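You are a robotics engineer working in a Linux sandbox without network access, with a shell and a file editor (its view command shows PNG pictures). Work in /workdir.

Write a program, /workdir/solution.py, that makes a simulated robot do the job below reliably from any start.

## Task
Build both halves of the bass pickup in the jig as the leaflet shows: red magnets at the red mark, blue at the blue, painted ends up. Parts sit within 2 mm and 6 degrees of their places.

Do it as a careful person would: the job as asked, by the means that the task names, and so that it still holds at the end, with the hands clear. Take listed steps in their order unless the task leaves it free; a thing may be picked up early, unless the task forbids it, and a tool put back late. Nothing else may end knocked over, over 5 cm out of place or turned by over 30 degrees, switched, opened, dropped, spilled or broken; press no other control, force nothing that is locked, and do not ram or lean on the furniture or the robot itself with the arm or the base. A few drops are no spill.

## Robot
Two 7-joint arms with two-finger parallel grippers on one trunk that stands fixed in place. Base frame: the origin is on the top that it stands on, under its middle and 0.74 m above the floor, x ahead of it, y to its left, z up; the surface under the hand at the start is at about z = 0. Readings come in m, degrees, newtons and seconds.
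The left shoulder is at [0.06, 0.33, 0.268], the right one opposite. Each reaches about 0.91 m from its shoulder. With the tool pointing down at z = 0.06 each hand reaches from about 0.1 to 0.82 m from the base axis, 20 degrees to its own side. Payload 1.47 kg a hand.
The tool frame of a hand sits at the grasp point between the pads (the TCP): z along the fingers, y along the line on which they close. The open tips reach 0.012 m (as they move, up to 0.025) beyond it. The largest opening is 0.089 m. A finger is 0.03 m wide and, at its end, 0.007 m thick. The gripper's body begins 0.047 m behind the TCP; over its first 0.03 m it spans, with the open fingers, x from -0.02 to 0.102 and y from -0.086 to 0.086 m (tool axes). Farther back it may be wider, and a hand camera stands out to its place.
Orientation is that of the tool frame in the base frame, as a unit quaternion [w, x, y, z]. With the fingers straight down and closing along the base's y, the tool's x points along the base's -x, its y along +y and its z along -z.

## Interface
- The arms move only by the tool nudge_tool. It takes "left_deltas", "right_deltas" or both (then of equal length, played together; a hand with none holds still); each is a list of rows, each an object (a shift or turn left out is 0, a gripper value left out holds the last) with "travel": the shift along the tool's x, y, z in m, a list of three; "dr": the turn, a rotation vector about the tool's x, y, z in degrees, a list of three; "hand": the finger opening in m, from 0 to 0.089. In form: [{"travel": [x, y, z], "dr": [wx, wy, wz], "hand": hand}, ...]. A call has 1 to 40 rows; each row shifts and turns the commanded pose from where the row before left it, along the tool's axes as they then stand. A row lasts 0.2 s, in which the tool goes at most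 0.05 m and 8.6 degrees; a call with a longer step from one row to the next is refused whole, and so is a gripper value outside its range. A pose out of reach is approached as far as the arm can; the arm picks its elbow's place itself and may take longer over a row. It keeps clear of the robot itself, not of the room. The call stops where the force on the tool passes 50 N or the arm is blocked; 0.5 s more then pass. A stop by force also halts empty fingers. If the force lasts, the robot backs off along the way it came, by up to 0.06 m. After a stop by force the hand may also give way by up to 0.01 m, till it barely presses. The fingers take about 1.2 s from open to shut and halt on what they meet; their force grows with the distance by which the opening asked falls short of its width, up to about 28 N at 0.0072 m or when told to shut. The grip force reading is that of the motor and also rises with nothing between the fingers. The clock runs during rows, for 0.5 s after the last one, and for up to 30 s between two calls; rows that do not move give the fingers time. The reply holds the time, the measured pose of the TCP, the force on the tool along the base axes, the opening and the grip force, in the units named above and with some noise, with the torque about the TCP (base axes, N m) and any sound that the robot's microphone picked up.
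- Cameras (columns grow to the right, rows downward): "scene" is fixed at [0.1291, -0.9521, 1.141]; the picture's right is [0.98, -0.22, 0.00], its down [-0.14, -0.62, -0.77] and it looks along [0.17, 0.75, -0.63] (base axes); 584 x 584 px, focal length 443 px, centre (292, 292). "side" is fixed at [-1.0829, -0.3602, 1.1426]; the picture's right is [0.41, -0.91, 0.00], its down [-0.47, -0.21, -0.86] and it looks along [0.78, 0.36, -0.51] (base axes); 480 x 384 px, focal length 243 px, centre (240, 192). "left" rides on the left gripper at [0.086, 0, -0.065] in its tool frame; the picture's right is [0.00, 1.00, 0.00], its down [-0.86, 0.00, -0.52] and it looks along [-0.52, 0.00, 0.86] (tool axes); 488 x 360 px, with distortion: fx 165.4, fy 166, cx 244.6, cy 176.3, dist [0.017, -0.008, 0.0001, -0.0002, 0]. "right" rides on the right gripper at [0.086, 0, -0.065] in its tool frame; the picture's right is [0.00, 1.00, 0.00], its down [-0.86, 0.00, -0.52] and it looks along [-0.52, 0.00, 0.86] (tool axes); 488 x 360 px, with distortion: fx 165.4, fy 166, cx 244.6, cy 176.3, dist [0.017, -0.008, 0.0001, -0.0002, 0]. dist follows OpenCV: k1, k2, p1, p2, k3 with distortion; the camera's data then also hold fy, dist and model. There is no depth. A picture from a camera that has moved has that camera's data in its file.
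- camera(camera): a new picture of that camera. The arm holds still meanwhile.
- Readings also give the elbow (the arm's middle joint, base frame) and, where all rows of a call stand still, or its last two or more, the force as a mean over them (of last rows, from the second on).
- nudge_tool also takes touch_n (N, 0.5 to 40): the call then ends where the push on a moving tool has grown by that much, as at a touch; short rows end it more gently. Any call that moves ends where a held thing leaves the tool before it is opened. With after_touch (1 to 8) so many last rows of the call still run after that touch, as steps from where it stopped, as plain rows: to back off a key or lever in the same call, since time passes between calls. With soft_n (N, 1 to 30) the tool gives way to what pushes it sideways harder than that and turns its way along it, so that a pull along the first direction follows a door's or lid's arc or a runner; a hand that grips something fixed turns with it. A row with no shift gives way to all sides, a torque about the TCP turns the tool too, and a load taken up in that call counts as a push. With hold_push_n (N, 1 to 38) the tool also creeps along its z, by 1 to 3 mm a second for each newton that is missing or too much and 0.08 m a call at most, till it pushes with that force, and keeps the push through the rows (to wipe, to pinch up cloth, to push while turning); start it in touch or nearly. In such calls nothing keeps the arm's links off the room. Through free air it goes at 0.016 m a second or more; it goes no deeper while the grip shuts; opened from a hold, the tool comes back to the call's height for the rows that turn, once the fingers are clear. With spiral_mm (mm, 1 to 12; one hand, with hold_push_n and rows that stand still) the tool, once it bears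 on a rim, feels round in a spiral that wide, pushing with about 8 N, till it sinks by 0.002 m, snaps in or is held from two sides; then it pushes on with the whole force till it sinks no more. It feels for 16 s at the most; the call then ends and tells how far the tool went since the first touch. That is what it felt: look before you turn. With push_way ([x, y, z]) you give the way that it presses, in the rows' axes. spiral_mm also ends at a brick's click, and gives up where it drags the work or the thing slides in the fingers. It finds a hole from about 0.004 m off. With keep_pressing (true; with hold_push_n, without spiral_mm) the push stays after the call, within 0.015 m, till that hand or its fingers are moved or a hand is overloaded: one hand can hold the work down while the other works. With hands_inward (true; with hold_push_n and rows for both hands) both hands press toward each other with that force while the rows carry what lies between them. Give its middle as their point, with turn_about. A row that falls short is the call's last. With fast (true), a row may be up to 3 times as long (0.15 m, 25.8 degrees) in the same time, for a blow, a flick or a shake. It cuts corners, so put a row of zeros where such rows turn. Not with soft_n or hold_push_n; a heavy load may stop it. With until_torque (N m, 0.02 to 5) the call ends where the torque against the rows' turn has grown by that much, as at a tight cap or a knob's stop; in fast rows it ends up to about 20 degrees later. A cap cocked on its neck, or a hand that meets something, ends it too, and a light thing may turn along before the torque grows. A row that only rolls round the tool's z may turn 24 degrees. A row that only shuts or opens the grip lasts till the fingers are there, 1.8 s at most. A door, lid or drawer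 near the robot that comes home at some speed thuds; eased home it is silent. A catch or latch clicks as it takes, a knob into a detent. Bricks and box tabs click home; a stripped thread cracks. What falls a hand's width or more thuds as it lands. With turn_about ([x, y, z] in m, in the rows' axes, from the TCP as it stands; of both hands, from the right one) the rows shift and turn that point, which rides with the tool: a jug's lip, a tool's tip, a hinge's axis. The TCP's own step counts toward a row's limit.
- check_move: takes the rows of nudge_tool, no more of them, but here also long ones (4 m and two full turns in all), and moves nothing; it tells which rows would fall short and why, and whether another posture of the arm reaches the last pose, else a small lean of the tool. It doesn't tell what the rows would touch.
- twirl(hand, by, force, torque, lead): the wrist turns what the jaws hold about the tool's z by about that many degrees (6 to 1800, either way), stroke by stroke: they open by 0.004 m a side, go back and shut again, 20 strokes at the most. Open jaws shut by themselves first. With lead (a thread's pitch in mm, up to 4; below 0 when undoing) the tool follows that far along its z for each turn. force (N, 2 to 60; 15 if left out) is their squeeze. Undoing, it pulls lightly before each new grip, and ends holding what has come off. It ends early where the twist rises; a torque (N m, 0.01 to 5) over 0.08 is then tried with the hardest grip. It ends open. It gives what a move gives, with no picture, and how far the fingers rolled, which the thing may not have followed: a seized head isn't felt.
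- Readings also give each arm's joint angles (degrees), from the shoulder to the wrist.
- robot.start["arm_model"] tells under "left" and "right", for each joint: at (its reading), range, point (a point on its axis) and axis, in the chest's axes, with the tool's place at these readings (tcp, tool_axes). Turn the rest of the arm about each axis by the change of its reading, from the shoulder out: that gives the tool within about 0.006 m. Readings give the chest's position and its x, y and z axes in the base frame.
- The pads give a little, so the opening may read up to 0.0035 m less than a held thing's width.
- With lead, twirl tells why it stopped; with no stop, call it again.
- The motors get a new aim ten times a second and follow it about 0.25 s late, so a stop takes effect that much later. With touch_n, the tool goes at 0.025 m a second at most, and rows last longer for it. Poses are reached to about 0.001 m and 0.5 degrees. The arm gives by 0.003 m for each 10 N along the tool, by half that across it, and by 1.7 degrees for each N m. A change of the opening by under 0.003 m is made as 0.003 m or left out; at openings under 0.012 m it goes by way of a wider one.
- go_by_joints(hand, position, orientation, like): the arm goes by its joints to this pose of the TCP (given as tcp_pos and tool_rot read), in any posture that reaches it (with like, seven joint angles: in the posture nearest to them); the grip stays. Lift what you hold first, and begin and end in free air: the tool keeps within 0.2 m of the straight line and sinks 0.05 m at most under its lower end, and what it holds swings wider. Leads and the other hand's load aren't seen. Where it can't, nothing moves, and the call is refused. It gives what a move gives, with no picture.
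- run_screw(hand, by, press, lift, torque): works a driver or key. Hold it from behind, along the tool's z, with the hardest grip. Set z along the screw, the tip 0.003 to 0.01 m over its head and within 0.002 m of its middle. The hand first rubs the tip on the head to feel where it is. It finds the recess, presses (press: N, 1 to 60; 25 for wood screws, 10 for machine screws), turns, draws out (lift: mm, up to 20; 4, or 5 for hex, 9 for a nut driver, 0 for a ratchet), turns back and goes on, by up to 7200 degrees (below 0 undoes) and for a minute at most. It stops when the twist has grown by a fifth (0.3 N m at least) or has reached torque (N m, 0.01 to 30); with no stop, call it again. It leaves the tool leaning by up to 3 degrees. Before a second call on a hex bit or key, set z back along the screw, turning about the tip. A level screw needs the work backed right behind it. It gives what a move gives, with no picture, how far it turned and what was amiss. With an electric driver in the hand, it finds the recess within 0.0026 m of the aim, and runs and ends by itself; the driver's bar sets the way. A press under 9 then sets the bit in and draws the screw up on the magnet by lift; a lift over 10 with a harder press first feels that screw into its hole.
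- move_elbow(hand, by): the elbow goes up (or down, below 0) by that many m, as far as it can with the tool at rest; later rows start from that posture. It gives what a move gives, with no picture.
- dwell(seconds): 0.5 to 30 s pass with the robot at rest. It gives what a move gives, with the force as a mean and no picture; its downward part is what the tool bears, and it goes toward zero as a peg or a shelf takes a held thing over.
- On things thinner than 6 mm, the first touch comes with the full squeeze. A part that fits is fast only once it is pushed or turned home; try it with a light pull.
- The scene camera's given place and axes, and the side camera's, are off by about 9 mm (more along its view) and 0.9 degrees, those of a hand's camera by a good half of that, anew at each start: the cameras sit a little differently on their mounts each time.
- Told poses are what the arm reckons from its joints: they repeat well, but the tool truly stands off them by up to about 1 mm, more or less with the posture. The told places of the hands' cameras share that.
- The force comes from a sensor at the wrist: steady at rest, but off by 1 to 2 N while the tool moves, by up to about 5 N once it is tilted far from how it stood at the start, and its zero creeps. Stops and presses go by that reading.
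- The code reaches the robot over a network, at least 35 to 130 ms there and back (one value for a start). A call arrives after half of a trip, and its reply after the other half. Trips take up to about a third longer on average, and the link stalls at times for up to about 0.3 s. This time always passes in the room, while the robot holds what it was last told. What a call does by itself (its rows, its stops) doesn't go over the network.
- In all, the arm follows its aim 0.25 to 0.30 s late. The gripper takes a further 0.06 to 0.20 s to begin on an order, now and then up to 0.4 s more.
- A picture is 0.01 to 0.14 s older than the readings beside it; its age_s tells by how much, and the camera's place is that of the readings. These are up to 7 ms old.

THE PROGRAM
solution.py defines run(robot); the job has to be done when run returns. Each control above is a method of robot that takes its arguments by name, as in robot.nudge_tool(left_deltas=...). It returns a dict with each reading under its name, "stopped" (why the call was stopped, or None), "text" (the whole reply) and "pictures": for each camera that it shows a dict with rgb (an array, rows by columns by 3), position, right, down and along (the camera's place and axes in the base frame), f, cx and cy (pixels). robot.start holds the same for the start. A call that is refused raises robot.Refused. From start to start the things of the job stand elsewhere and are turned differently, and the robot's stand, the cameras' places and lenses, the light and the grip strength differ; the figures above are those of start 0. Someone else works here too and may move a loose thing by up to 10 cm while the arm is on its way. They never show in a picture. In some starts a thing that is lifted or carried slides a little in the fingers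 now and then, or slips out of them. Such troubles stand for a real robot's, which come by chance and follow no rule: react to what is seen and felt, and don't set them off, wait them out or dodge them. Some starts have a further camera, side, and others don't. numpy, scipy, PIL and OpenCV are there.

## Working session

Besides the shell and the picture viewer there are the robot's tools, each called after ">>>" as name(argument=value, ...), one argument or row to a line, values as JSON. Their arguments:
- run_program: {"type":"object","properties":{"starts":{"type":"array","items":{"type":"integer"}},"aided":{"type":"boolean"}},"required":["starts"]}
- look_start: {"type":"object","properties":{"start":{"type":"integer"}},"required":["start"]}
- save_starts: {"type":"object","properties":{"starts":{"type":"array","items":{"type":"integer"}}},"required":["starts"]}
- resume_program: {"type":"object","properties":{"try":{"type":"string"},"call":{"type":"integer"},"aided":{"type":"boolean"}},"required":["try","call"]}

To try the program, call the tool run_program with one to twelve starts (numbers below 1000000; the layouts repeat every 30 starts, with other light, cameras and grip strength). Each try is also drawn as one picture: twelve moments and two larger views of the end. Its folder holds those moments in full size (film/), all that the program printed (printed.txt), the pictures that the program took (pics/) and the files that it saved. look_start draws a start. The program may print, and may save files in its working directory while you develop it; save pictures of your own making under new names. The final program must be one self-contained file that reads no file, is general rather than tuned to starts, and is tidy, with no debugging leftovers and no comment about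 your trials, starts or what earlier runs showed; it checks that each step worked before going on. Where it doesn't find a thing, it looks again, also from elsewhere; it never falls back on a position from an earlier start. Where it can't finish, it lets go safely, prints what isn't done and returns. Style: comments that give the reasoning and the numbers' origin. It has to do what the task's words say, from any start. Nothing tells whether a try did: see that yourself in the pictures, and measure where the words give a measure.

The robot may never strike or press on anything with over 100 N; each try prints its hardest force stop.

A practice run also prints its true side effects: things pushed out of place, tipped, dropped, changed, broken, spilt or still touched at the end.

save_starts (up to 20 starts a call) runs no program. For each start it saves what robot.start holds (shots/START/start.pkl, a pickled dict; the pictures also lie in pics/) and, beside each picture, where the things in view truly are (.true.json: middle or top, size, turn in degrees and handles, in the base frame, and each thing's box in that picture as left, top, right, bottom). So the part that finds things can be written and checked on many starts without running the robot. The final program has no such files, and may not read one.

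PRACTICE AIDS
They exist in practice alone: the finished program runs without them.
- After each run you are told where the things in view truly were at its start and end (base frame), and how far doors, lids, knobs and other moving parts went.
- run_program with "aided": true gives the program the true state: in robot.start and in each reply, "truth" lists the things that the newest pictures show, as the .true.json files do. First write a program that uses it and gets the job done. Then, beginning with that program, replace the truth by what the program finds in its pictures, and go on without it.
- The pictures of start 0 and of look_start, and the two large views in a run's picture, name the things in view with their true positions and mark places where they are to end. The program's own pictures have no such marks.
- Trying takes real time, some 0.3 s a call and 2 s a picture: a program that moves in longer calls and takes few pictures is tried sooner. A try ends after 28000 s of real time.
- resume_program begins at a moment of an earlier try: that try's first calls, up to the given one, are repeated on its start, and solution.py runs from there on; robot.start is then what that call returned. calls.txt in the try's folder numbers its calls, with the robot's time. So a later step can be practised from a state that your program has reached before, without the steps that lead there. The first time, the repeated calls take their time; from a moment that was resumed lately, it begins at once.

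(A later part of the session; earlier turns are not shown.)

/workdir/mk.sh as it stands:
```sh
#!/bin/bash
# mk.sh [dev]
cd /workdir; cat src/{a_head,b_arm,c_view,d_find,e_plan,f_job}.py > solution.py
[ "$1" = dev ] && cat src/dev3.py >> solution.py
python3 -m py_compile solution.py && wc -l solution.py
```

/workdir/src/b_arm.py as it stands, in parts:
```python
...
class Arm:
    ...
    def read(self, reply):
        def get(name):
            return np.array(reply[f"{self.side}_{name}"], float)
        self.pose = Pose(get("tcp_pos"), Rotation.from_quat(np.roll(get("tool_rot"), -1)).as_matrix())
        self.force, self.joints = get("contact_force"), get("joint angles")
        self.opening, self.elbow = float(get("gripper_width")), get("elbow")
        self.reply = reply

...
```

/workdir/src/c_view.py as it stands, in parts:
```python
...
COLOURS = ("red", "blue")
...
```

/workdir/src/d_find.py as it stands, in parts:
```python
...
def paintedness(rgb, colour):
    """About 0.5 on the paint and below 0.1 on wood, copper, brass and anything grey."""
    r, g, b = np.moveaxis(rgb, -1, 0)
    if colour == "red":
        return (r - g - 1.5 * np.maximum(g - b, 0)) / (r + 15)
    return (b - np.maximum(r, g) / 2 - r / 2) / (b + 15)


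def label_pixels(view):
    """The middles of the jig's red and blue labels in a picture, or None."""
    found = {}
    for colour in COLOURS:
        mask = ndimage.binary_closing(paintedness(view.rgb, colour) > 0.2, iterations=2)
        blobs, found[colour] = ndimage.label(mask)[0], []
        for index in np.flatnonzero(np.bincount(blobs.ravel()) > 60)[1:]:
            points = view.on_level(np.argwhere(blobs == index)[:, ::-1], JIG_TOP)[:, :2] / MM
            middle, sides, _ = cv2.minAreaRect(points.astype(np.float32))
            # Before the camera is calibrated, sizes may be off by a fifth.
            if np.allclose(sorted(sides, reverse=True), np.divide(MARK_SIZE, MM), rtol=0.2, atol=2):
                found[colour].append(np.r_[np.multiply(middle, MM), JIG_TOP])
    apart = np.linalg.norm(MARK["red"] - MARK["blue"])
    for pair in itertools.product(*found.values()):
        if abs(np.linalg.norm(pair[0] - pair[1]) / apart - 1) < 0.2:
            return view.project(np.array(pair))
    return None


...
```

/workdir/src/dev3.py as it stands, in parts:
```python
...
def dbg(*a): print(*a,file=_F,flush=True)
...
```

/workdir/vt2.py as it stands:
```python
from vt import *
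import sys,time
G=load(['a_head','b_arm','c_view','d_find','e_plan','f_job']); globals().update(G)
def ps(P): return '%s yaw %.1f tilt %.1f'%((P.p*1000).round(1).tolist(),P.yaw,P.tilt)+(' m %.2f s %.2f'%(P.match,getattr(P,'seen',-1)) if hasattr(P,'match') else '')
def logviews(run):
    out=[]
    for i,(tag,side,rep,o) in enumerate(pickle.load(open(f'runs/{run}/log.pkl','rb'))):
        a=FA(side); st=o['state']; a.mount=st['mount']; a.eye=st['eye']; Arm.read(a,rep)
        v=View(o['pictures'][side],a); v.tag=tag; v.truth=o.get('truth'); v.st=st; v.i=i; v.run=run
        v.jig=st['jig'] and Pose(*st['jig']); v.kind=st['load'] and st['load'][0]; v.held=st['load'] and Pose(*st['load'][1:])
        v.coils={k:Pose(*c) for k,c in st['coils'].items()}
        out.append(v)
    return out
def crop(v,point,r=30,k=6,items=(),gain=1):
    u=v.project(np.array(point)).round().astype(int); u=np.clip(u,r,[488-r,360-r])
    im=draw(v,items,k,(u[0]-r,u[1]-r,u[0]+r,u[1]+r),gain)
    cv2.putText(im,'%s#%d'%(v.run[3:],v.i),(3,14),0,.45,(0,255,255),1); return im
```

View /workdir/v/a.png

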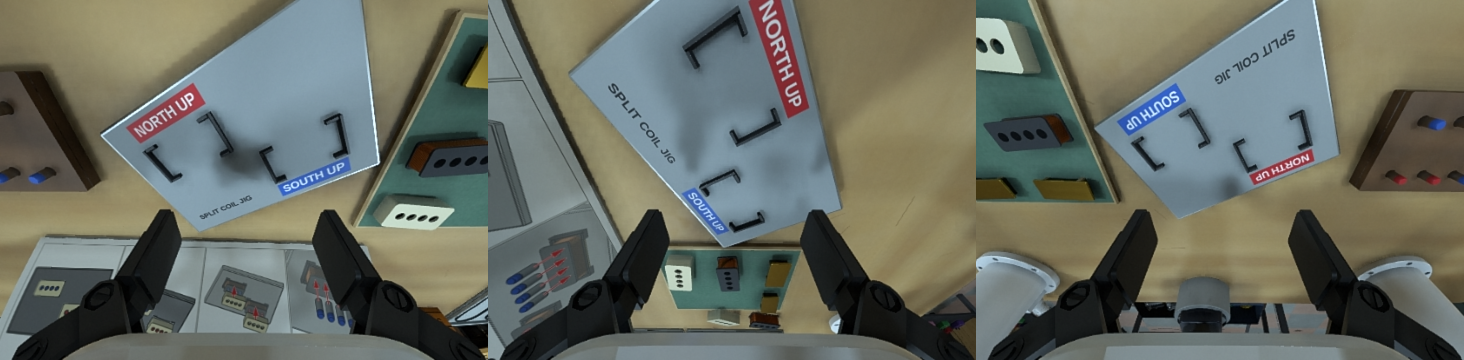

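```bash
cd /workdir; cat > ed.py <<'EOF'
def sub(path,a,b):
    path='src/'+path+'.py'
    s=open(path).read(); assert s.count(a)==1,(path,a,s.count(a)); open(path,'w').write(s.replace(a,b))
def between(path,a,b,new):
    path='src/'+path+'.py'
    s=open(path).read(); i=s.index(a); j=s.index(b,i) if b else len(s); open(path,'w').write(s[:i]+new+s[j:])
EOF
python3 - <<'EOF'
from ed import *
sub('d_find','''    found = {}
    for colour in COLOURS:
        mask = ndimage.binary_closing(paintedness(view.rgb, colour) > 0.2, iterations=2)
        blobs, found[colour] = ndimage.label(mask)[0], []
''','''    found = {colour: [] for colour in COLOURS}
    # Bluish light tints the brackets beside the blue label, and glare pales both labels.
    for colour, threshold in itertools.product(COLOURS, (0.3, 0.2, 0.4, 0.14)):
        mask = ndimage.binary_closing(paintedness(view.rgb, colour) > threshold, iterations=2)
        blobs = ndimage.label(mask)[0]
''')
EOF
sed -i 's/Arm.read(a,rep)/Arm.read(a,rep)/' vt2.py
cat > t7.py <<'EOF'
from vt2 import *
for r in ('016_start10','016_start19','016_start21'):
  V=logviews(r)
  print([(v.i,label_pixels(v) is not None) for v in V if v.tag=='calibrate'])
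EOF
python3 t7.py; ./mk.sh dev
```

```text
[(8, True), (9, True), (10, True), (11, True), (12, True), (13, True), (22, True), (23, True), (24, True)]
[(8, True), (9, True), (10, True), (11, True), (12, True), (13, True)]
[(8, True), (9, True), (10, True), (11, True), (12, True), (13, True)]
1618 solution.py
```

>>> run_program(
  starts=[19,21,10],
  aided=true,
)

```text
start 19: the program ran to its end; ended at 508 s after 372 calls; force stops 1, the hardest at 50 N; side effects: none; picture: runs/019_start19/film.png
truly, at the start (base frame, m): pickup jig middle [0.274, -0.042, 0.012], turned 93.0 degrees; brass base plate middle [0.259, 0.23, 0.017], turned -87.0 degrees; wound coil middle [0.316, 0.286, 0.014], turned 82.0 degrees; pickup cover middle [0.393, 0.27, 0.014], turned 7.0 degrees; north pole magnet middle [0.284, -0.202, 0.022], turned -90.0 degrees; north pole magnet middle [0.284, -0.234, 0.022], turned -90.0 degrees; north pole magnet middle [0.336, -0.266, 0.022], turned -90.0 degrees; north pole magnet middle [0.336, -0.298, 0.022], turned -90.0 degrees; brass base plate middle [0.259, 0.14, 0.017], turned -92.0 degrees; wound coil middle [0.33, 0.108, 0.016], turned -119.0 degrees; pickup cover middle [0.387, 0.14, 0.015], turned -96.0 degrees; south pole magnet middle [0.363, -0.235, 0.01], turned 16.0 degrees; south pole magnet middle [0.336, -0.234, 0.022], turned -90.0 degrees; south pole magnet middle [0.284, -0.266, 0.022], turned -90.0 degrees; south pole magnet middle [0.284, -0.298, 0.022], turned -90.0 degrees; pickup leaflet middle [0.539, 0.01, 0.133], turned -88.0 degrees
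truly, at the end (base frame, m): pickup jig middle [0.274, -0.042, 0.012], turned 93.0 degrees; brass base plate middle [0.254, -0.083, 0.019], turned -87.0 degrees; wound coil middle [0.254, -0.083, 0.028], turned 93.0 degrees; pickup cover middle [0.254, -0.084, 0.031], turned 93.0 degrees; north pole magnet middle [0.255, -0.101, 0.03], turned -87.0 degrees; north pole magnet middle [0.255, -0.09, 0.03], turned -88.0 degrees; north pole magnet middle [0.254, -0.078, 0.03], turned -148.0 degrees; north pole magnet middle [0.253, -0.066, 0.03], turned -99.0 degrees; wound coil middle [0.294, -0.001, 0.028], turned -87.0 degrees; pickup cover middle [0.294, -0.001, 0.031], turned -87.0 degrees; south pole magnet middle [0.293, 0.017, 0.03], turned -72.0 degrees; south pole magnet middle [0.295, -0.019, 0.03], turned -87.0 degrees; south pole magnet middle [0.294, -0.007, 0.03], turned -88.0 degrees; south pole magnet middle [0.293, 0.005, 0.03], turned -88.0 degrees; patch plug middle [0.248, 0.6, 0.011], turned -90.0 degrees; blue tour t-shirt middle [0.341, -0.587, 0.046], its own corners (two of the hem, then the upper outer ends) [[0.383, -0.488, 0.002], [0.365, -0.52, 0.002], [0.301, -0.49, 0.031], [0.315, -0.491, 0.004]], the middle of its top edge [0.32, -0.645, 0.079], 12% lying open
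the left arm was stopped: stopped in row 1 (left hand): the force on the tool passed its limit at 50 N (the readings are from after the stop); looking again
Both halves are built.

start 21: the program ran to its end; ended at 451 s after 257 calls; force stops 0; side effects: none; picture: runs/019_start21/film.png
truly, at the start (base frame, m): pickup jig middle [0.262, -0.194, 0.012], turned -6.0 degrees; brass base plate middle [0.209, 0.03, 0.017], turned -87.0 degrees; wound coil middle [0.25, 0.134, 0.008], turned 25.0 degrees; pickup cover middle [0.332, 0.096, 0.012], turned 54.0 degrees; north pole magnet middle [0.234, -0.402, 0.022], turned -90.0 degrees; north pole magnet middle [0.202, -0.376, 0.01], turned 103.0 degrees; north pole magnet middle [0.316, -0.507, 0.01], turned 101.0 degrees; north pole magnet middle [0.332, -0.477, 0.004], turned -91.0 degrees; brass base plate middle [0.209, -0.06, 0.017], turned -92.0 degrees; wound coil middle [0.273, -0.06, 0.016], turned -85.0 degrees; pickup cover middle [0.337, -0.06, 0.015], turned -96.0 degrees; south pole magnet middle [0.315, -0.424, 0.01], turned -6.0 degrees; south pole magnet middle [0.286, -0.434, 0.022], turned -90.0 degrees; south pole magnet middle [0.19, -0.465, 0.004], turned 87.0 degrees; south pole magnet middle [0.234, -0.498, 0.022], turned -90.0 degrees; pickup leaflet middle [0.485, -0.194, 0.133], turned -89.0 degrees
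truly, at the end (base frame, m): pickup jig middle [0.262, -0.194, 0.012], turned -6.0 degrees; brass base plate middle [0.209, 0.03, 0.017], turned -87.0 degrees; wound coil middle [0.25, 0.134, 0.008], turned 25.0 degrees; pickup cover middle [0.332, 0.096, 0.012], turned 54.0 degrees; north pole magnet middle [0.234, -0.402, 0.022], turned -90.0 degrees; north pole magnet middle [0.316, -0.507, 0.01], turned 101.0 degrees; north pole magnet middle [0.332, -0.477, 0.004], turned -91.0 degrees; brass base plate middle [0.312, -0.154, 0.019], turned -6.0 degrees; wound coil middle [0.273, -0.06, 0.016], turned -85.0 degrees; pickup cover middle [0.337, -0.06, 0.015], turned -96.0 degrees; south pole magnet middle [0.315, -0.424, 0.01], turned -6.0 degrees; south pole magnet middle [0.286, -0.434, 0.022], turned -90.0 degrees; south pole magnet middle [0.19, -0.465, 0.004], turned 87.0 degrees; south pole magnet middle [0.234, -0.498, 0.022], turned -90.0 degrees; blue tour t-shirt middle [0.291, -0.787, 0.046], its own corners (two of the hem, then the upper outer ends) [[0.333, -0.688, 0.002], [0.315, -0.72, 0.002], [0.251, -0.69, 0.031], [0.265, -0.691, 0.004]], the middle of its top edge [0.27, -0.845, 0.079], 12% lying open; magnet stand middle [0.26, -0.45, 0.009], turned -90.0 degrees
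the fingers did not get hold of a plate part; looking again
a red part is not where it was; looking again
the fingers did not get hold of a red part; looking again
a red part is not where it was; looking again
the fingers did not get hold of a red part; looking again
Not done: a plate at the red mark; a plate at the blue mark; a coil at the red mark; a coil at the blue mark; a red magnet at the red mark; a red magnet at the red mark; a red magnet at the red mark; a red magnet at the red mark; a blue magnet at the blue mark; a blue magnet at the blue mark; a blue magnet at the blue mark; a blue magnet at the blue mark; a cover at the red mark; a cover at the blue mark

start 10: the program ran to its end; ended at 1139 s after 848 calls; force stops 0; side effects: none; picture: runs/019_start10/film.png
truly, at the start (base frame, m): pickup jig middle [0.316, -0.032, 0.012], turned 118.0 degrees; brass base plate middle [0.259, 0.23, 0.017], turned -87.0 degrees; wound coil middle [0.256, 0.325, 0.008], turned -16.0 degrees; pickup cover middle [0.334, 0.298, 0.012], turned 129.0 degrees; north pole magnet middle [0.284, -0.202, 0.022], turned -90.0 degrees; north pole magnet middle [0.284, -0.234, 0.022], turned -90.0 degrees; north pole magnet middle [0.336, -0.266, 0.022], turned -90.0 degrees; north pole magnet middle [0.336, -0.298, 0.022], turned -90.0 degrees; brass base plate middle [0.259, 0.14, 0.017], turned -92.0 degrees; wound coil middle [0.323, 0.14, 0.016], turned -85.0 degrees; pickup cover middle [0.387, 0.14, 0.015], turned -96.0 degrees; south pole magnet middle [0.336, -0.202, 0.022], turned -90.0 degrees; south pole magnet middle [0.336, -0.234, 0.022], turned -90.0 degrees; south pole magnet middle [0.284, -0.266, 0.022], turned -90.0 degrees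; south pole magnet middle [0.26, -0.327, 0.01], turned 17.0 degrees; pickup leaflet middle [0.545, -0.086, 0.133], turned -92.0 degrees
truly, at the end (base frame, m): pickup jig middle [0.316, -0.032, 0.012], turned 118.0 degrees; brass base plate middle [0.315, -0.077, 0.019], turned -62.0 degrees; wound coil middle [0.317, 0.014, 0.028], turned -62.0 degrees; pickup cover middle [0.317, 0.014, 0.031], turned 118.0 degrees; north pole magnet middle [0.318, -0.083, 0.03], turned -91.0 degrees; north pole magnet middle [0.307, -0.061, 0.03], turned -93.0 degrees; north pole magnet middle [0.313, -0.072, 0.03], turned -122.0 degrees; north pole magnet middle [0.324, -0.093, 0.03], turned -122.0 degrees; brass base plate middle [0.317, 0.013, 0.019], turned -62.0 degrees; wound coil middle [0.316, -0.077, 0.028], turned -62.0 degrees; pickup cover middle [0.316, -0.077, 0.031], turned -62.0 degrees; south pole magnet middle [0.314, 0.019, 0.03], turned -91.0 degrees; south pole magnet middle [0.32, 0.008, 0.03], turned -126.0 degrees; south pole magnet middle [0.325, -0.002, 0.03], turned -103.0 degrees; south pole magnet middle [0.309, 0.03, 0.03], turned 69.0 degrees; patch plug middle [0.248, 0.6, 0.011], turned -90.0 degrees
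the fingers did not get hold of a red part; looking again
a cover part is not where it was; looking again
a cover at the blue mark is no longer in its place
a coil at the blue mark is no longer in its place
nothing was found for a coil at the blue mark; looking again
nothing was found for a coil at the blue mark; looking again
Not done: a coil at the blue mark; a cover at the blue mark
```

```bash
cd /workdir; cat > lg.sh <<'EOF'
#!/bin/bash
# compact log
grep -v "look #\|    jig\|    coil \|  done\|  loose" runs/$1/dbg.txt | sed 's/ at the red mark/@R/;s/ at the blue mark/@B/;s/yaw /y/g;s/tilt /t/g;s/, /,/g;s/  */ /g' | cut -c1-${2:-150}
EOF
chmod +x lg.sh; ./lg.sh 019_start19
```

```text
 ELBOW right [76.0,-40.0,-43.0,123.0,-26.0,89.0,-139.0] [33.0,-27.0,-14.0,124.0,-6.0,82.0,-159.0] dt 1.5 [-0.3,0.3,-0.4] None
 ELBOW left [-74.0,-27.0,55.0,142.0,16.0,69.0,148.0] [-56.0,-19.0,39.0,142.0,7.0,67.0,157.0] dt 1.3 [0.0,0.2,0.5] None
 ELBOW right [-1.0,-50.0,-48.0,138.0,-35.0,82.0,-151.0] [-36.0,-33.0,-24.0,141.0,-13.0,70.0,-172.0] dt 29.9 [0.6,0.9,-0.1] None
 ELBOW right [-113.0,-41.0,76.0,134.0,31.0,73.0,122.0] [-77.0,-12.0,47.0,136.0,1.0,65.0,148.0] dt 1.6 [-0.2,-0.5,0.5] None
 ELBOW right [-62.0,-26.0,50.0,143.0,16.0,70.0,155.0] [-40.0,-19.0,30.0,144.0,7.0,68.0,164.0] dt 1.3 [0.1,-0.4,0.1] None
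 ELBOW right [-39.0,-24.0,50.0,142.0,20.0,71.0,176.0] [-39.0,-24.0,50.0,142.0,20.0,71.0,176.0] dt 1.0 [-0.1,-0.2,-0.1] None
 cal right [6.7,-2.6,6.8] [-0.22 -0.07 -0.07] [273.2,-42.1,18.0] y92.7 t0.0 m 0.99 s 1.00
 ELBOW left [12.0,-62.0,-53.0,137.0,-44.0,91.0,-142.0] [-32.0,-34.0,-27.0,141.0,-15.0,71.0,-170.0] dt 48.4 [-0.4,0.4,-0.3] None
 cal left [-5.6,0.7,8.7] [-0.9 0.04 0.07] [273.5,-41.9,18.0] y92.7 t0.0 m 1.00 s 1.00
PLAN a plate@R left plate cost 6.5 drawback 2.0 [258.2,229.4,18.4] y92.8 t0.0 real 183
 part [258.9,229.2,18.4] y92.8 t0.0 m 1.00 s 1.00 TRUE d [-0.1,-0.8,0.4] y-87.0 t0
 feel False short [0.3,-0.5,-0.0] p [259.4,228.9,39.6] f [-0.1,0.2,0.0] w 33.1
 grip p [259.1,228.9,39.8] f [-1.3,0.3,0.7] w 26.0
 held [-0.4,0.0,21.2] y180.0 t0.0
 load [-0.3,-0.2,21.4] y-179.9 t0.2 m 0.98 blind TRUE d [-0.2,0.3,0.9] y-88.0 t0
 settle miss [0.2,0.2,0.4] -0.11
 feel False short [0.4,0.3,-1.9] p [253.3,-83.9,43.3] f [-0.4,0.3,2.6] w 26.0
 TRY plate 0 True
 grip p [253.6,-84.2,42.8] f [0.1,1.8,4.6] w 33.1
 seated a plate@R True off [-0.2,0.3,0.7] y0.0 t0.5 m 1.00 s 1.00 TRUE d [-0.6,-0.5,0.9] y-87.0 t0
PLAN a plate@B left plate cost 6.5 drawback 2.0 [258.2,139.4,17.6] y88.0 t0.0 real 249
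 part [258.8,139.3,18.8] y87.6 t0.0 m 1.00 s 1.00 TRUE d [-0.2,-0.7,0.8] y-92.0 t0
 feel False short [0.0,0.2,-0.7] p [258.6,139.3,40.6] f [-0.1,0.5,0.0] w 32.9
 grip p [258.6,139.4,40.6] f [0.1,0.3,-0.1] w 26.0
 held [-0.0,0.0,21.8] y180.0 t0.0
 load [-0.9,-0.2,22.2] y-179.5 t0.1 m 0.97 blind TRUE d [0.2,-1.5,1.3] y-88.0 t1
 settle miss [-0.2,0.3,-0.1] -0.12
 feel False short [0.3,-0.0,-1.5] p [293.8,-1.8,43.3] f [-0.4,0.9,2.3] w 26.0
 TRY plate 0 True
 STOP stopped in row 1 (left hand): the force on the tool passed its limit at 50 N (the readings are from after the stop); the commanded pose is now t
 !! seat the left arm was stopped: stopped in row 1 (left hand): the force on the tool passed its limit at 50 N (the readings are from after the stop)
 load [-1.6,-1.2,19.7] y179.6 t0.2 m 0.69 blind TRUE d [-1.3,-0.4,12.5] y-87.0 t0
 settle miss [-0.3,-0.1,-0.0] -0.27
 feel True short [0.5,-0.7,-5.0] p [293.8,-2.6,44.2] f [-0.2,0.2,0.9] w 25.2
 TRY plate 0 False
 load [6.8,-0.5,23.2] y179.6 t2.9 m 0.73 blind TRUE d [-1.2,-1.0,9.8] y-87.0 t0
 settle miss [-0.0,-0.2,-0.5] -0.07
 feel True short [0.4,-0.2,-4.6] p [293.5,4.0,47.8] f [0.0,0.4,1.3] w 25.2
 TRY plate 1 False
 load [-0.5,0.8,21.2] y-179.0 t0.1 m 0.52 blind TRUE d [-0.4,7.1,13.8] y-87.0 t0
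 settle miss [-0.1,0.4,0.4] -0.36
 feel False short [0.5,0.5,-2.4] p [294.0,-3.2,43.2] f [-2.4,0.6,5.2] w 25.6
 TRY plate 2 True
 grip p [293.8,-3.0,43.2] f [0.3,0.2,0.0] w 32.4
 seated a plate@B True off [-0.3,-0.2,0.9] y-0.1 t0.6 m 1.00 s 1.00 TRUE d [0.1,0.2,1.1] y-87.0 t0
PLAN a coil@R left coil cost 0.2 drawback 0.0 [314.8,286.6,22.2] y81.8 t12.2 real 356
 part [315.6,286.9,22.3] y81.8 t11.9 m 0.94 s 1.00 TRUE d [-0.4,-0.7,0.4] y82.0 t12
 feel False short [0.1,-0.5,-0.7] p [316.0,290.0,37.8] f [0.2,0.4,0.0] w 37.6
 grip p [315.7,290.0,37.6] f [0.0,-0.1,0.0] w 26.0
 held [-0.2,0.0,15.8] y180.0 t0.0
 load [-0.3,-0.3,15.7] y-179.4 t0.0 m 0.97 blind TRUE d [-0.5,-0.4,0.1] y92.0 t0
 settle miss [0.2,0.2,0.1] 0.07
 feel True short [-0.2,0.2,-2.2] p [253.5,-83.6,51.9] f [0.4,0.2,0.5] w 26.0
 TRY coil 0 True
 grip p [253.5,-83.6,51.8] f [0.4,-0.2,0.1] w 32.9
 seated a coil@R True off [-0.1,-0.0,0.1] y0.0 t0.8 m 0.95 s 1.00 TRUE d [-0.2,-0.7,0.6] y93.0 t0
PLAN a coil@B left coil cost 0.2 drawback 0.0 [329.2,107.2,23.9] y61.2 t0.0 real 421
 part [329.9,107.6,24.0] y61.1 t0.0 m 1.00 s 1.00 TRUE d [-0.1,-0.4,0.0] y-119.0 t0
 feel False short [-0.1,0.0,0.3] p [329.9,107.7,38.8] f [0.2,0.0,0.4] w 37.6
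 grip p [329.9,107.7,38.7] f [0.3,0.2,0.5] w 26.0
 held [0.0,0.0,14.8] y180.0 t0.0
 load [0.2,-0.1,14.6] y-179.4 t0.2 m 0.98 blind TRUE d [0.1,0.1,0.5] y-88.0 t0
 settle miss [0.1,-0.1,-0.1] 0.12
 feel False short [0.6,-0.3,-2.7] p [294.0,-1.3,50.9] f [-1.4,1.9,6.1] w 26.0
 TRY coil 0 True
 grip p [294.0,-1.3,50.8] f [0.3,0.2,0.3] w 32.9
 seated a coil@B True off [-0.0,-0.0,0.0] y0.0 t0.6 m 0.95 s 1.00 TRUE d [0.1,-0.1,0.2] y-87.0 t0
PLAN a red magnet@R left red cost 0.0 drawback 0.0 [283.0,-202.5,32.0] y90.0 t0.0 real 488
 part [283.5,-202.0,32.0] y90.0 t0.0 m 1.00 s 1.00 TRUE d [-0.5,0.0,-0.0] y-90.0 t0
 feel False short [0.2,-0.0,-0.4] p [283.5,-191.7,48.5] f [0.1,0.6,0.2] w 17.5
 grip p [283.4,-191.7,48.6] f [0.3,0.1,0.6] w 7.9
 held [10.3,0.0,16.5] y180.0 t0.0
 load [10.2,-0.0,16.5] y180.0 t0.0 m 0.71 blind TRUE d [0.1,0.2,0.4] y-87.0 t1
 settle miss [-0.2,-0.8,-0.2] 0.06
 feel True short [0.1,-0.3,-4.0] p [254.8,-91.5,71.1] f [-0.2,1.2,-0.3] w 7.9
 TRY red 0 False
 load [10.3,-0.0,16.5] y-180.0 t0.0 m 0.65 blind TRUE d [0.2,-0.0,-0.5] y-87.0 t1
 settle miss [0.1,-0.0,0.1] -0.11
 feel False short [-0.0,-0.0,-0.6] p [254.4,-91.6,67.4] f [0.3,0.0,0.3] w 7.9
 TRY red 1 True
 grip p [254.3,-91.6,67.3] f [0.0,0.1,0.2] w 14.9
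 seated a red magnet@R True off [0.0,-0.2,-0.0] y-0.0 t0.0 m 1.00 s 1.00 TRUE d [-0.1,-0.6,0.5] y-87.0 t0
PLAN a red magnet@R left red cost 0.1 drawback 0.0 [282.9,-234.5,32.0] y90.0 t0.0 real 554
 part [283.7,-233.7,32.0] y90.0 t0.0 m 1.00 s 1.00 TRUE d [-0.3,0.3,-0.0] y-90.0 t0
 feel False short [-0.3,-0.3,0.2] p [284.0,-222.9,47.9] f [0.0,0.2,0.3] w 17.5
 grip p [284.0,-222.8,48.8] f [-0.2,-0.1,0.1] w 7.9
 held [10.8,0.0,15.9] y180.0 t0.0
 load [11.1,0.2,15.9] y180.0 t0.0 m 0.56 blind TRUE d [0.1,0.4,0.0] y-88.0 t2
 settle miss [-0.5,0.0,0.2] 0.36
 feel False short [-0.5,0.1,-0.2] p [254.0,-77.9,66.5] f [0.1,0.6,-0.1] w 7.9
 TRY red 0 True
 grip p [253.9,-77.8,66.3] f [0.3,0.7,0.0] w 14.9
 seated a red magnet@R True off [-0.0,0.0,-0.0] y0.0 t0.0 m 1.00 s 1.00 TRUE d [-0.9,-0.5,0.5] y-88.0 t0
PLAN a red magnet@R left red cost 0.5 drawback 0.0 [334.8,-266.9,32.0] y150.0 t0.0 real 609
 part [335.5,-265.9,32.0] y150.0 t0.0 m 1.00 s 1.00 TRUE d [-0.5,0.1,-0.0] y-90.0 t0
 feel False short [0.1,-0.3,0.3] p [326.7,-260.5,47.8] f [-0.1,0.3,0.5] w 17.5
 grip p [326.7,-260.5,47.8] f [-0.4,0.2,0.4] w 7.9
 held [10.4,0.0,15.8] y180.0 t0.0
 load [10.4,-0.0,15.8] y-180.0 t0.0 m 0.73 blind TRUE d [-0.8,0.4,0.0] y-147.0 t1
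 settle miss [-0.1,0.1,0.7] 0.17
 feel False short [0.3,0.2,-0.4] p [252.9,-67.4,66.3] f [-0.1,-0.5,0.1] w 7.9
 TRY red 0 True
 grip p [252.8,-67.4,66.3] f [0.0,-0.2,0.2] w 14.9
 seated a red magnet@R True off [0.1,-0.0,-0.0] y-0.0 t0.0 m 1.00 s 1.00 TRUE d [-0.1,0.5,0.4] y-148.0 t0
PLAN a red magnet@R left red cost 0.7 drawback 0.0 [334.7,-299.0,32.0] y105.0 t0.0 real 658
 part [335.0,-297.4,32.0] y105.0 t0.0 m 1.00 s 1.00 TRUE d [-1.0,0.6,-0.0] y-90.0 t0
 feel False short [0.4,-0.4,0.3] p [332.8,-287.6,47.8] f [0.0,-0.2,0.3] w 17.5
 grip p [332.9,-287.6,48.0] f [0.0,-0.3,0.2] w 7.6
 held [10.1,0.0,15.8] y180.0 t0.0
 load [10.3,-0.1,15.8] y-180.0 t0.0 m 0.89 blind TRUE d [-0.0,1.3,0.6] y-102.0 t1
 settle miss [0.1,0.1,0.4] -0.08
 feel False short [-0.2,0.2,-0.6] p [252.1,-55.1,66.9] f [0.2,-0.2,0.0] w 7.6
 TRY red 0 True
 grip p [252.1,-55.1,66.9] f [0.3,-0.3,0.2] w 14.9
 seated a red magnet@R True off [-0.0,-0.0,-0.0] y-0.0 t0.0 m 1.00 s 1.00 TRUE d [-0.1,0.2,0.2] y-99.0 t0
PLAN a blue magnet@B left blue cost 0.1 drawback 0.0 [335.0,-234.9,32.0] y90.0 t0.0 real 715
 part [335.3,-233.9,32.0] y90.0 t0.0 m 1.00 s 1.00 TRUE d [-0.7,0.1,-0.0] y-90.0 t0
 feel False short [-0.7,-0.5,0.3] p [335.8,-222.7,47.8] f [0.1,0.4,-0.1] w 17.5
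 grip p [335.7,-222.6,48.7] f [0.3,0.4,-0.1] w 7.9
 held [11.2,0.0,15.8] y180.0 t0.0
 load [11.4,0.3,15.8] y180.0 t0.0 m 0.75 blind TRUE d [-0.1,-0.1,0.4] y-87.0 t2
 settle miss [0.1,-0.2,-0.2] -0.01
 feel False short [0.4,-0.2,-0.5] p [295.0,-8.3,66.3] f [0.3,0.0,0.2] w 7.9
 TRY blue 0 True
 grip p [295.0,-8.4,66.3] f [0.5,-0.1,0.4] w 14.9
 seated a blue magnet@B True off [0.0,0.1,-0.0] y0.0 t0.0 m 1.00 s 1.00 TRUE d [-0.2,-0.4,0.2] y-88.0 t0
PLAN a blue magnet@B left blue cost 0.1 drawback 0.0 [282.7,-266.6,32.0] y90.0 t0.0 real 764
 part [283.3,-265.6,32.0] y90.0 t0.0 m 1.00 s 1.00 TRUE d [-0.7,0.4,-0.0] y-90.0 t0
 feel False short [-0.1,-0.1,-0.2] p [283.4,-255.0,48.3] f [0.2,-0.3,0.6] w 17.5
 grip p [283.2,-255.0,48.3] f [0.1,-0.4,0.8] w 7.9
 held [10.6,0.0,16.3] y180.0 t0.0
 load [10.6,0.0,16.3] y-180.0 t0.0 m 0.79 blind TRUE d [-0.5,-0.0,-0.2] y-88.0 t0
 settle miss [-0.0,0.0,-0.5] 0.12
 feel True short [-0.6,-0.2,-3.2] p [294.0,3.1,71.2] f [-0.5,0.5,1.6] w 7.9
 TRY blue 0 False
 load [10.9,0.4,17.0] y180.0 t15.1 m 0.71 blind TRUE d [-1.2,1.1,-0.2] y-88.0 t0
 settle miss [0.6,0.7,-0.4] 0.11
 feel True short [1.2,-0.8,-4.0] p [294.6,7.2,68.2] f [-0.1,0.8,1.4] w 7.9
 TRY blue 1 False
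 load [10.7,-0.0,16.3] y-180.0 t0.0 m 0.77 blind TRUE d [0.2,0.3,-0.2] y-88.0 t15
 settle miss [-0.5,-0.0,0.1] -0.02
 feel True short [0.4,0.0,-5.5] p [293.8,1.6,72.1] f [0.2,0.0,1.4] w 7.9
 TRY blue 2 False
 load [10.8,0.5,17.0] y180.0 t15.2 m 0.97 blind TRUE d [-0.6,0.4,0.1] y-88.0 t0
 settle miss [-0.3,0.2,0.5] -0.22
 feel True short [0.9,-0.2,-3.6] p [294.2,9.0,67.6] f [-0.2,0.5,1.2] w 7.9
 TRY blue 3 False
 load [11.4,-0.2,15.5] y-180.0 t0.4 m 0.95 blind TRUE d [-0.1,-0.0,-1.1] y-88.0 t15
 settle miss [-0.1,-0.1,-0.2] 0.30
 feel True short [0.3,0.7,-5.1] p [294.2,3.4,70.6] f [-0.7,0.3,1.1] w 7.9
 TRY blue 4 False
 load [10.6,-0.1,16.3] y-180.0 t0.0 m 0.81 blind TRUE d [-0.1,-0.1,-0.7] y-88.0 t0
 settle miss [-0.0,-0.3,-0.6] -0.20
 feel False short [0.1,-0.2,-0.3] p [292.8,3.2,66.5] f [-0.2,0.2,0.5] w 7.9
 TRY blue 5 True
 grip p [292.7,3.2,66.4] f [0.0,0.4,0.5] w 14.9
 seated a blue magnet@B True off [-0.0,0.0,-0.0] y-0.0 t0.0 m 1.00 s 1.00 TRUE d [-0.3,-0.4,0.2] y-88.0 t0
PLAN a blue magnet@B left blue cost 0.1 drawback 0.0 [282.8,-298.5,32.0] y90.0 t0.0 real 872
 part [283.4,-297.8,32.0] y90.0 t0.0 m 1.00 s 1.00 TRUE d [-0.6,0.2,-0.0] y-90.0 t0
 feel False short [-0.2,0.5,0.3] p [282.9,-287.1,47.8] f [-0.2,0.2,0.7] w 17.5
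 grip p [282.9,-287.1,48.0] f [0.0,0.2,0.8] w 7.9
 held [10.6,0.0,15.8] y180.0 t0.0
 load [10.7,-0.1,15.8] y-180.0 t0.0 m 0.73 blind TRUE d [-0.7,0.6,-0.5] y-88.0 t1
 settle miss [-0.6,-0.1,0.2] 0.07
 feel False short [-0.2,-0.1,-0.7] p [292.5,15.9,66.1] f [0.3,0.1,0.3] w 7.9
 TRY blue 0 True
 grip p [292.5,15.9,66.0] f [0.2,0.2,0.3] w 14.9
 seated a blue magnet@B True off [0.2,0.1,-0.0] y0.0 t0.0 m 1.00 s 1.00 TRUE d [-0.0,0.1,0.0] y-88.0 t0
PLAN a blue magnet@B left blue cost 6.4 drawback 3.0 [362.4,-235.9,20.0] y-0.0 t0.0 real 911
 part [362.4,-234.9,20.0] y0.0 t0.0 m 1.00 s 1.00 TRUE d [-0.6,0.1,-0.0] y16.0 t0
 feel False short [-0.1,-0.1,-0.1] p [369.4,-235.0,38.1] f [0.5,-0.1,0.4] w 17.5
 grip p [369.5,-235.0,38.1] f [0.6,0.5,0.8] w 7.6
 held [10.6,0.0,16.2] y180.0 t12.0
 ELBOW left [39.0,47.0,35.0,86.0,-45.0,56.0,-90.0] [51.0,43.0,17.0,87.0,-30.0,50.0,-97.0] dt 1.2 [0.1,-0.2,0.3] None
 load [10.5,-0.0,16.3] y-180.0 t12.0 m 0.93 blind TRUE d [-0.8,0.3,-0.2] y-72.0 t0
 settle miss [-0.1,-0.3,0.3] -0.01
 feel False short [-0.0,0.1,-0.3] p [292.5,11.2,68.7] f [0.2,-0.1,0.2] w 7.6
 TRY blue 0 True
 grip p [292.5,11.2,68.7] f [0.3,0.5,0.4] w 14.9
 seated a blue magnet@B True off [-0.0,-0.2,-0.0] y0.0 t0.0 m 1.00 s 1.00 TRUE d [-0.9,0.5,0.2] y-72.0 t0
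PLAN a cover@R left cover cost 1.4 drawback 0.0 [392.4,270.9,21.6] y7.1 t16.6 real 968
 part [393.1,271.2,21.3] y7.2 t16.6 m 1.00 s 1.00 TRUE d [-0.5,-0.7,0.6] y7.0 t16
 feel False short [-0.3,0.2,-0.1] p [394.6,275.8,36.5] f [0.3,0.0,0.4] w 42.8
 grip p [394.7,275.9,36.5] f [0.3,-0.1,0.7] w 30.7
 held [0.4,0.0,15.9] y180.0 t0.0
 ELBOW left [86.0,-42.0,-92.0,150.0,-41.0,43.0,-142.0] [84.0,-17.0,-85.0,153.0,-2.0,33.0,-171.0] dt 1.4 [0.1,-0.1,-0.2] None
 load [0.7,-0.3,16.2] y-179.4 t0.2 m 0.97 blind TRUE d [-0.4,0.6,0.9] y92.0 t1
 settle miss [-0.0,-0.1,-0.1] -0.04
 feel True short [-0.4,0.2,-2.8] p [253.4,-83.1,54.7] f [0.2,0.1,1.8] w 30.7
 TRY cover 0 True
 grip p [253.4,-83.1,54.7] f [0.5,0.0,0.7] w 37.6
 seated a cover@R True off [0.3,0.1,-0.2] y0.2 t0.2 m 1.00 s 1.00 TRUE d [-0.5,0.2,0.1] y93.0 t0
PLAN a cover@B left cover cost 2.8 drawback 0.0 [386.2,138.9,22.1] y84.1 t0.0 real 1071
 part [386.4,139.1,22.8] y83.7 t0.0 m 1.00 s 1.00 TRUE d [-0.6,-0.9,0.8] y-96.0 t0
 feel False short [0.3,0.0,0.4] p [386.4,138.8,38.3] f [0.2,0.2,0.7] w 42.4
 grip p [386.4,138.8,38.4] f [0.4,0.2,0.7] w 30.7
 held [-0.3,0.0,15.5] y180.0 t0.0
 load [-0.4,-0.3,15.7] y-179.6 t0.1 m 0.97 blind TRUE d [-0.4,-0.5,1.0] y-87.0 t0
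 settle miss [0.0,-0.2,0.0] 0.11
 feel False short [0.7,-0.3,-2.7] p [293.8,-2.3,54.1] f [-0.6,1.8,6.0] w 30.7
 TRY cover 0 True
 grip p [293.7,-2.2,54.2] f [0.4,0.4,0.9] w 37.6
 seated a cover@B True off [-0.3,-0.3,-0.0] y-0.2 t0.2 m 1.00 s 1.00 TRUE d [-0.4,-0.2,0.2] y-87.0 t0
 seated a cover@R True off [0.0,-0.0,-0.1] y0.3 t0.1 m 0.97 s 1.00 TRUE d [-0.4,0.2,0.2] y93.0 t0
 seated a cover@B True off [-0.5,-0.3,-0.3] y0.0 t0.3 m 1.00 s 1.00 TRUE d [-0.2,-0.4,0.2] y-87.0 t0
END real 1159
```

```bash
cd /workdir; grep "loose" runs/019_start19/dbg.txt | head -8; echo; ./lg.sh 019_start21 | grep -v "ELBOW\|settle" | head -50; grep "loose" runs/019_start21/dbg.txt | head -16 | cut -c1-100
```

```text
  loose cover [392.4, 270.9, 21.6] yaw 7.1 tilt 16.6 m 1.00 s 0.96
  loose cover [386.2, 138.9, 22.1] yaw 84.1 tilt 0.0 m 1.00 s 0.97
  loose coil [329.2, 107.2, 23.9] yaw 61.2 tilt 0.0 m 0.98 s 1.00
  loose coil [314.8, 286.6, 22.2] yaw 81.8 tilt 12.2 m 0.96 s 1.00
  loose plate [258.2, 229.4, 18.4] yaw 92.8 tilt 0.0 m 1.00 s 1.00
  loose plate [258.2, 139.4, 17.6] yaw 88.0 tilt 0.0 m 0.88 s 1.00
  loose blue [282.8, -298.5, 32.0] yaw -0.0 tilt 0.0 m 0.97 s -1.00
  loose blue [335.0, -234.9, 32.0] yaw -0.0 tilt 0.0 m 0.97 s -1.00

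 REPOSE right
 cal right [-1.9,2.7,-3.0] [-0.09 -0.26 -0.11] [261.8,-194.1,18.0] y-6.0 t0.0 m 1.00 s 0.98
 cal left [0.1,1.7,1.0] [-0.12 -0.27 -0.04] [261.6,-193.9,18.0] y-6.4 t0.0 m 1.00 s 1.00
PLAN a plate@R ASIDE left plate cost 0.3 drawback 0.0 [209.7,-60.0,18.8] y-92.1 t0.0 real 169
 part [208.6,-60.0,17.9] y-92.4 t0.0 m 0.98 s 1.00 TRUE d [-0.4,0.0,-0.1] y-92.0 t0
 feel False short [-0.2,-0.1,0.6] p [208.4,-60.2,38.4] f [0.0,-0.3,-0.2] w 37.5
 grip p [208.4,-60.2,38.4] f [-0.3,-0.3,-0.1] w 26.0
 held [0.2,0.0,20.5] y180.0 t0.0
 feel True short [-0.0,0.1,-6.5] p [310.5,-164.0,43.0] f [-0.2,-0.4,0.0] w 26.0
 grip p [310.5,-164.0,43.0] f [-0.2,-0.2,-0.4] w 32.8
PLAN a plate@R ASIDE left plate cost 0.0 drawback 0.0 [310.2,-164.1,20.0] y-6.4 t0.0 real 242
 part [310.2,-163.7,19.8] y-6.9 t0.0 m 0.98 s 1.00 TRUE d [0.2,0.3,-0.2] y-6.0 t0
 feel True short [-0.2,-0.4,-1.4] p [310.3,-164.2,42.3] f [-0.2,-0.2,0.2] w 38.0
 grip p [310.7,-164.6,44.1] f [0.0,0.2,3.9] w 0.0
 grip p [310.5,-164.2,44.2] f [-0.4,-0.5,0.1] w 38.0
 !! close_on the fingers did not get hold of a plate part
 !! take the fingers did not get hold of a plate part
PLAN a plate@R ASIDE left red cost 8.2 drawback 1.0 [257.2,-147.3,22.0] y153.8 t90.0 real 339
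 !! sight_part a red part is not where it was
 !! take a red part is not where it was
PLAN a plate@R ASIDE left red cost 6.1 drawback 1.0 [196.1,-139.9,22.0] y131.1 t90.0 real 479
 part [196.8,-137.1,22.0] y177.5 t90.0 m 0.79 s 1.00 TRUE d [4.8,237.9,12.0] y103.0 t0
 feel True short [-0.3,-0.5,-1.6] p [208.3,-127.4,43.4] f [-0.3,0.5,0.7] w 29.5
 grip p [208.3,-127.4,43.3] f [-0.2,0.2,0.1] w 0.0
 grip p [208.3,-127.4,43.3] f [-0.3,0.1,0.2] w 30.0
 !! close_on the fingers did not get hold of a red part
 !! take the fingers did not get hold of a red part
PLAN a plate@R ASIDE left red cost 4.0 drawback 1.0 [258.5,-135.8,22.0] y-153.0 t90.0 real 660
 !! sight_part a red part is not where it was
 !! take a red part is not where it was
PLAN a plate@R ASIDE left red cost 5.4 drawback 1.0 [258.1,-136.6,22.0] y-164.5 t90.0 real 801
 part [256.8,-136.9,22.0] y179.4 t90.0 m 0.69 s 1.00 TRUE d [44.8,239.8,12.0] y103.0 t0
 feel True short [-0.2,-0.8,-1.3] p [246.0,-136.4,43.1] f [-0.6,0.0,0.5] w 30.0
 grip p [246.0,-136.4,43.0] f [-0.3,-0.1,0.0] w 0.0
 grip p [246.0,-136.2,43.1] f [-0.3,0.0,0.4] w 30.0
 !! close_on the fingers did not get hold of a red part
 !! take the fingers did not get hold of a red part
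END real 847
  loose coil [273.5, -59.8, 24.9] yaw 95.2 tilt 0.0 m 0.88 s 0.70
  loose coil [249.8, 133.7, 15.6] yaw 24.6 tilt 0.0 m 0.85 s 1.00
  loose cover [337.0, -61.3, 24.8] yaw 84.2 tilt 0.0 m 0.85 s 0.84
  loose cover [331.1, 95.7, 18.2] yaw 54.4 tilt 9.0 m 0.84 s 1.00
  loose plate [209.7, -60.0, 18.8] yaw 87.9 tilt 0.0 m 0.99 s 0.67
  loose plate [208.3, 30.4, 19.0] yaw 92.2 tilt 0.0 m 0.78 s 1.00
  loose blue [233.3, -497.5, 32.0] yaw -0.0 tilt 0.0 m 1.00 s -1.00
  loose blue [314.7, -423.5, 20.0] yaw -0.0 tilt 0.0 m 0.88 s -1.00
  loose blue [285.5, -433.4, 32.0] yaw -0.0 tilt 0.0 m 0.85 s -1.00
  loose blue [180.1, -463.1, 4.0] yaw -6.7 tilt 90.0 m 0.62 s 1.00
  loose blue [324.5, -251.2, 20.0] yaw -0.0 tilt 0.0 m 0.60 s -1.00
  loose blue [267.5, -239.4, 22.0] yaw -42.9 tilt 90.0 m 0.52 s 1.00
  loose red [315.4, -507.2, 20.0] yaw -0.0 tilt 0.0 m 0.87 s -1.00
  loose red [233.6, -401.4, 32.0] yaw -0.0 tilt 0.0 m 0.85 s -1.00
  loose red [342.2, -477.1, 4.0] yaw 4.1 tilt 90.0 m 0.66 s 1.00
  loose red [201.5, -375.3, 20.0] yaw -0.0 tilt 0.0 m 0.50 s -1.00
```

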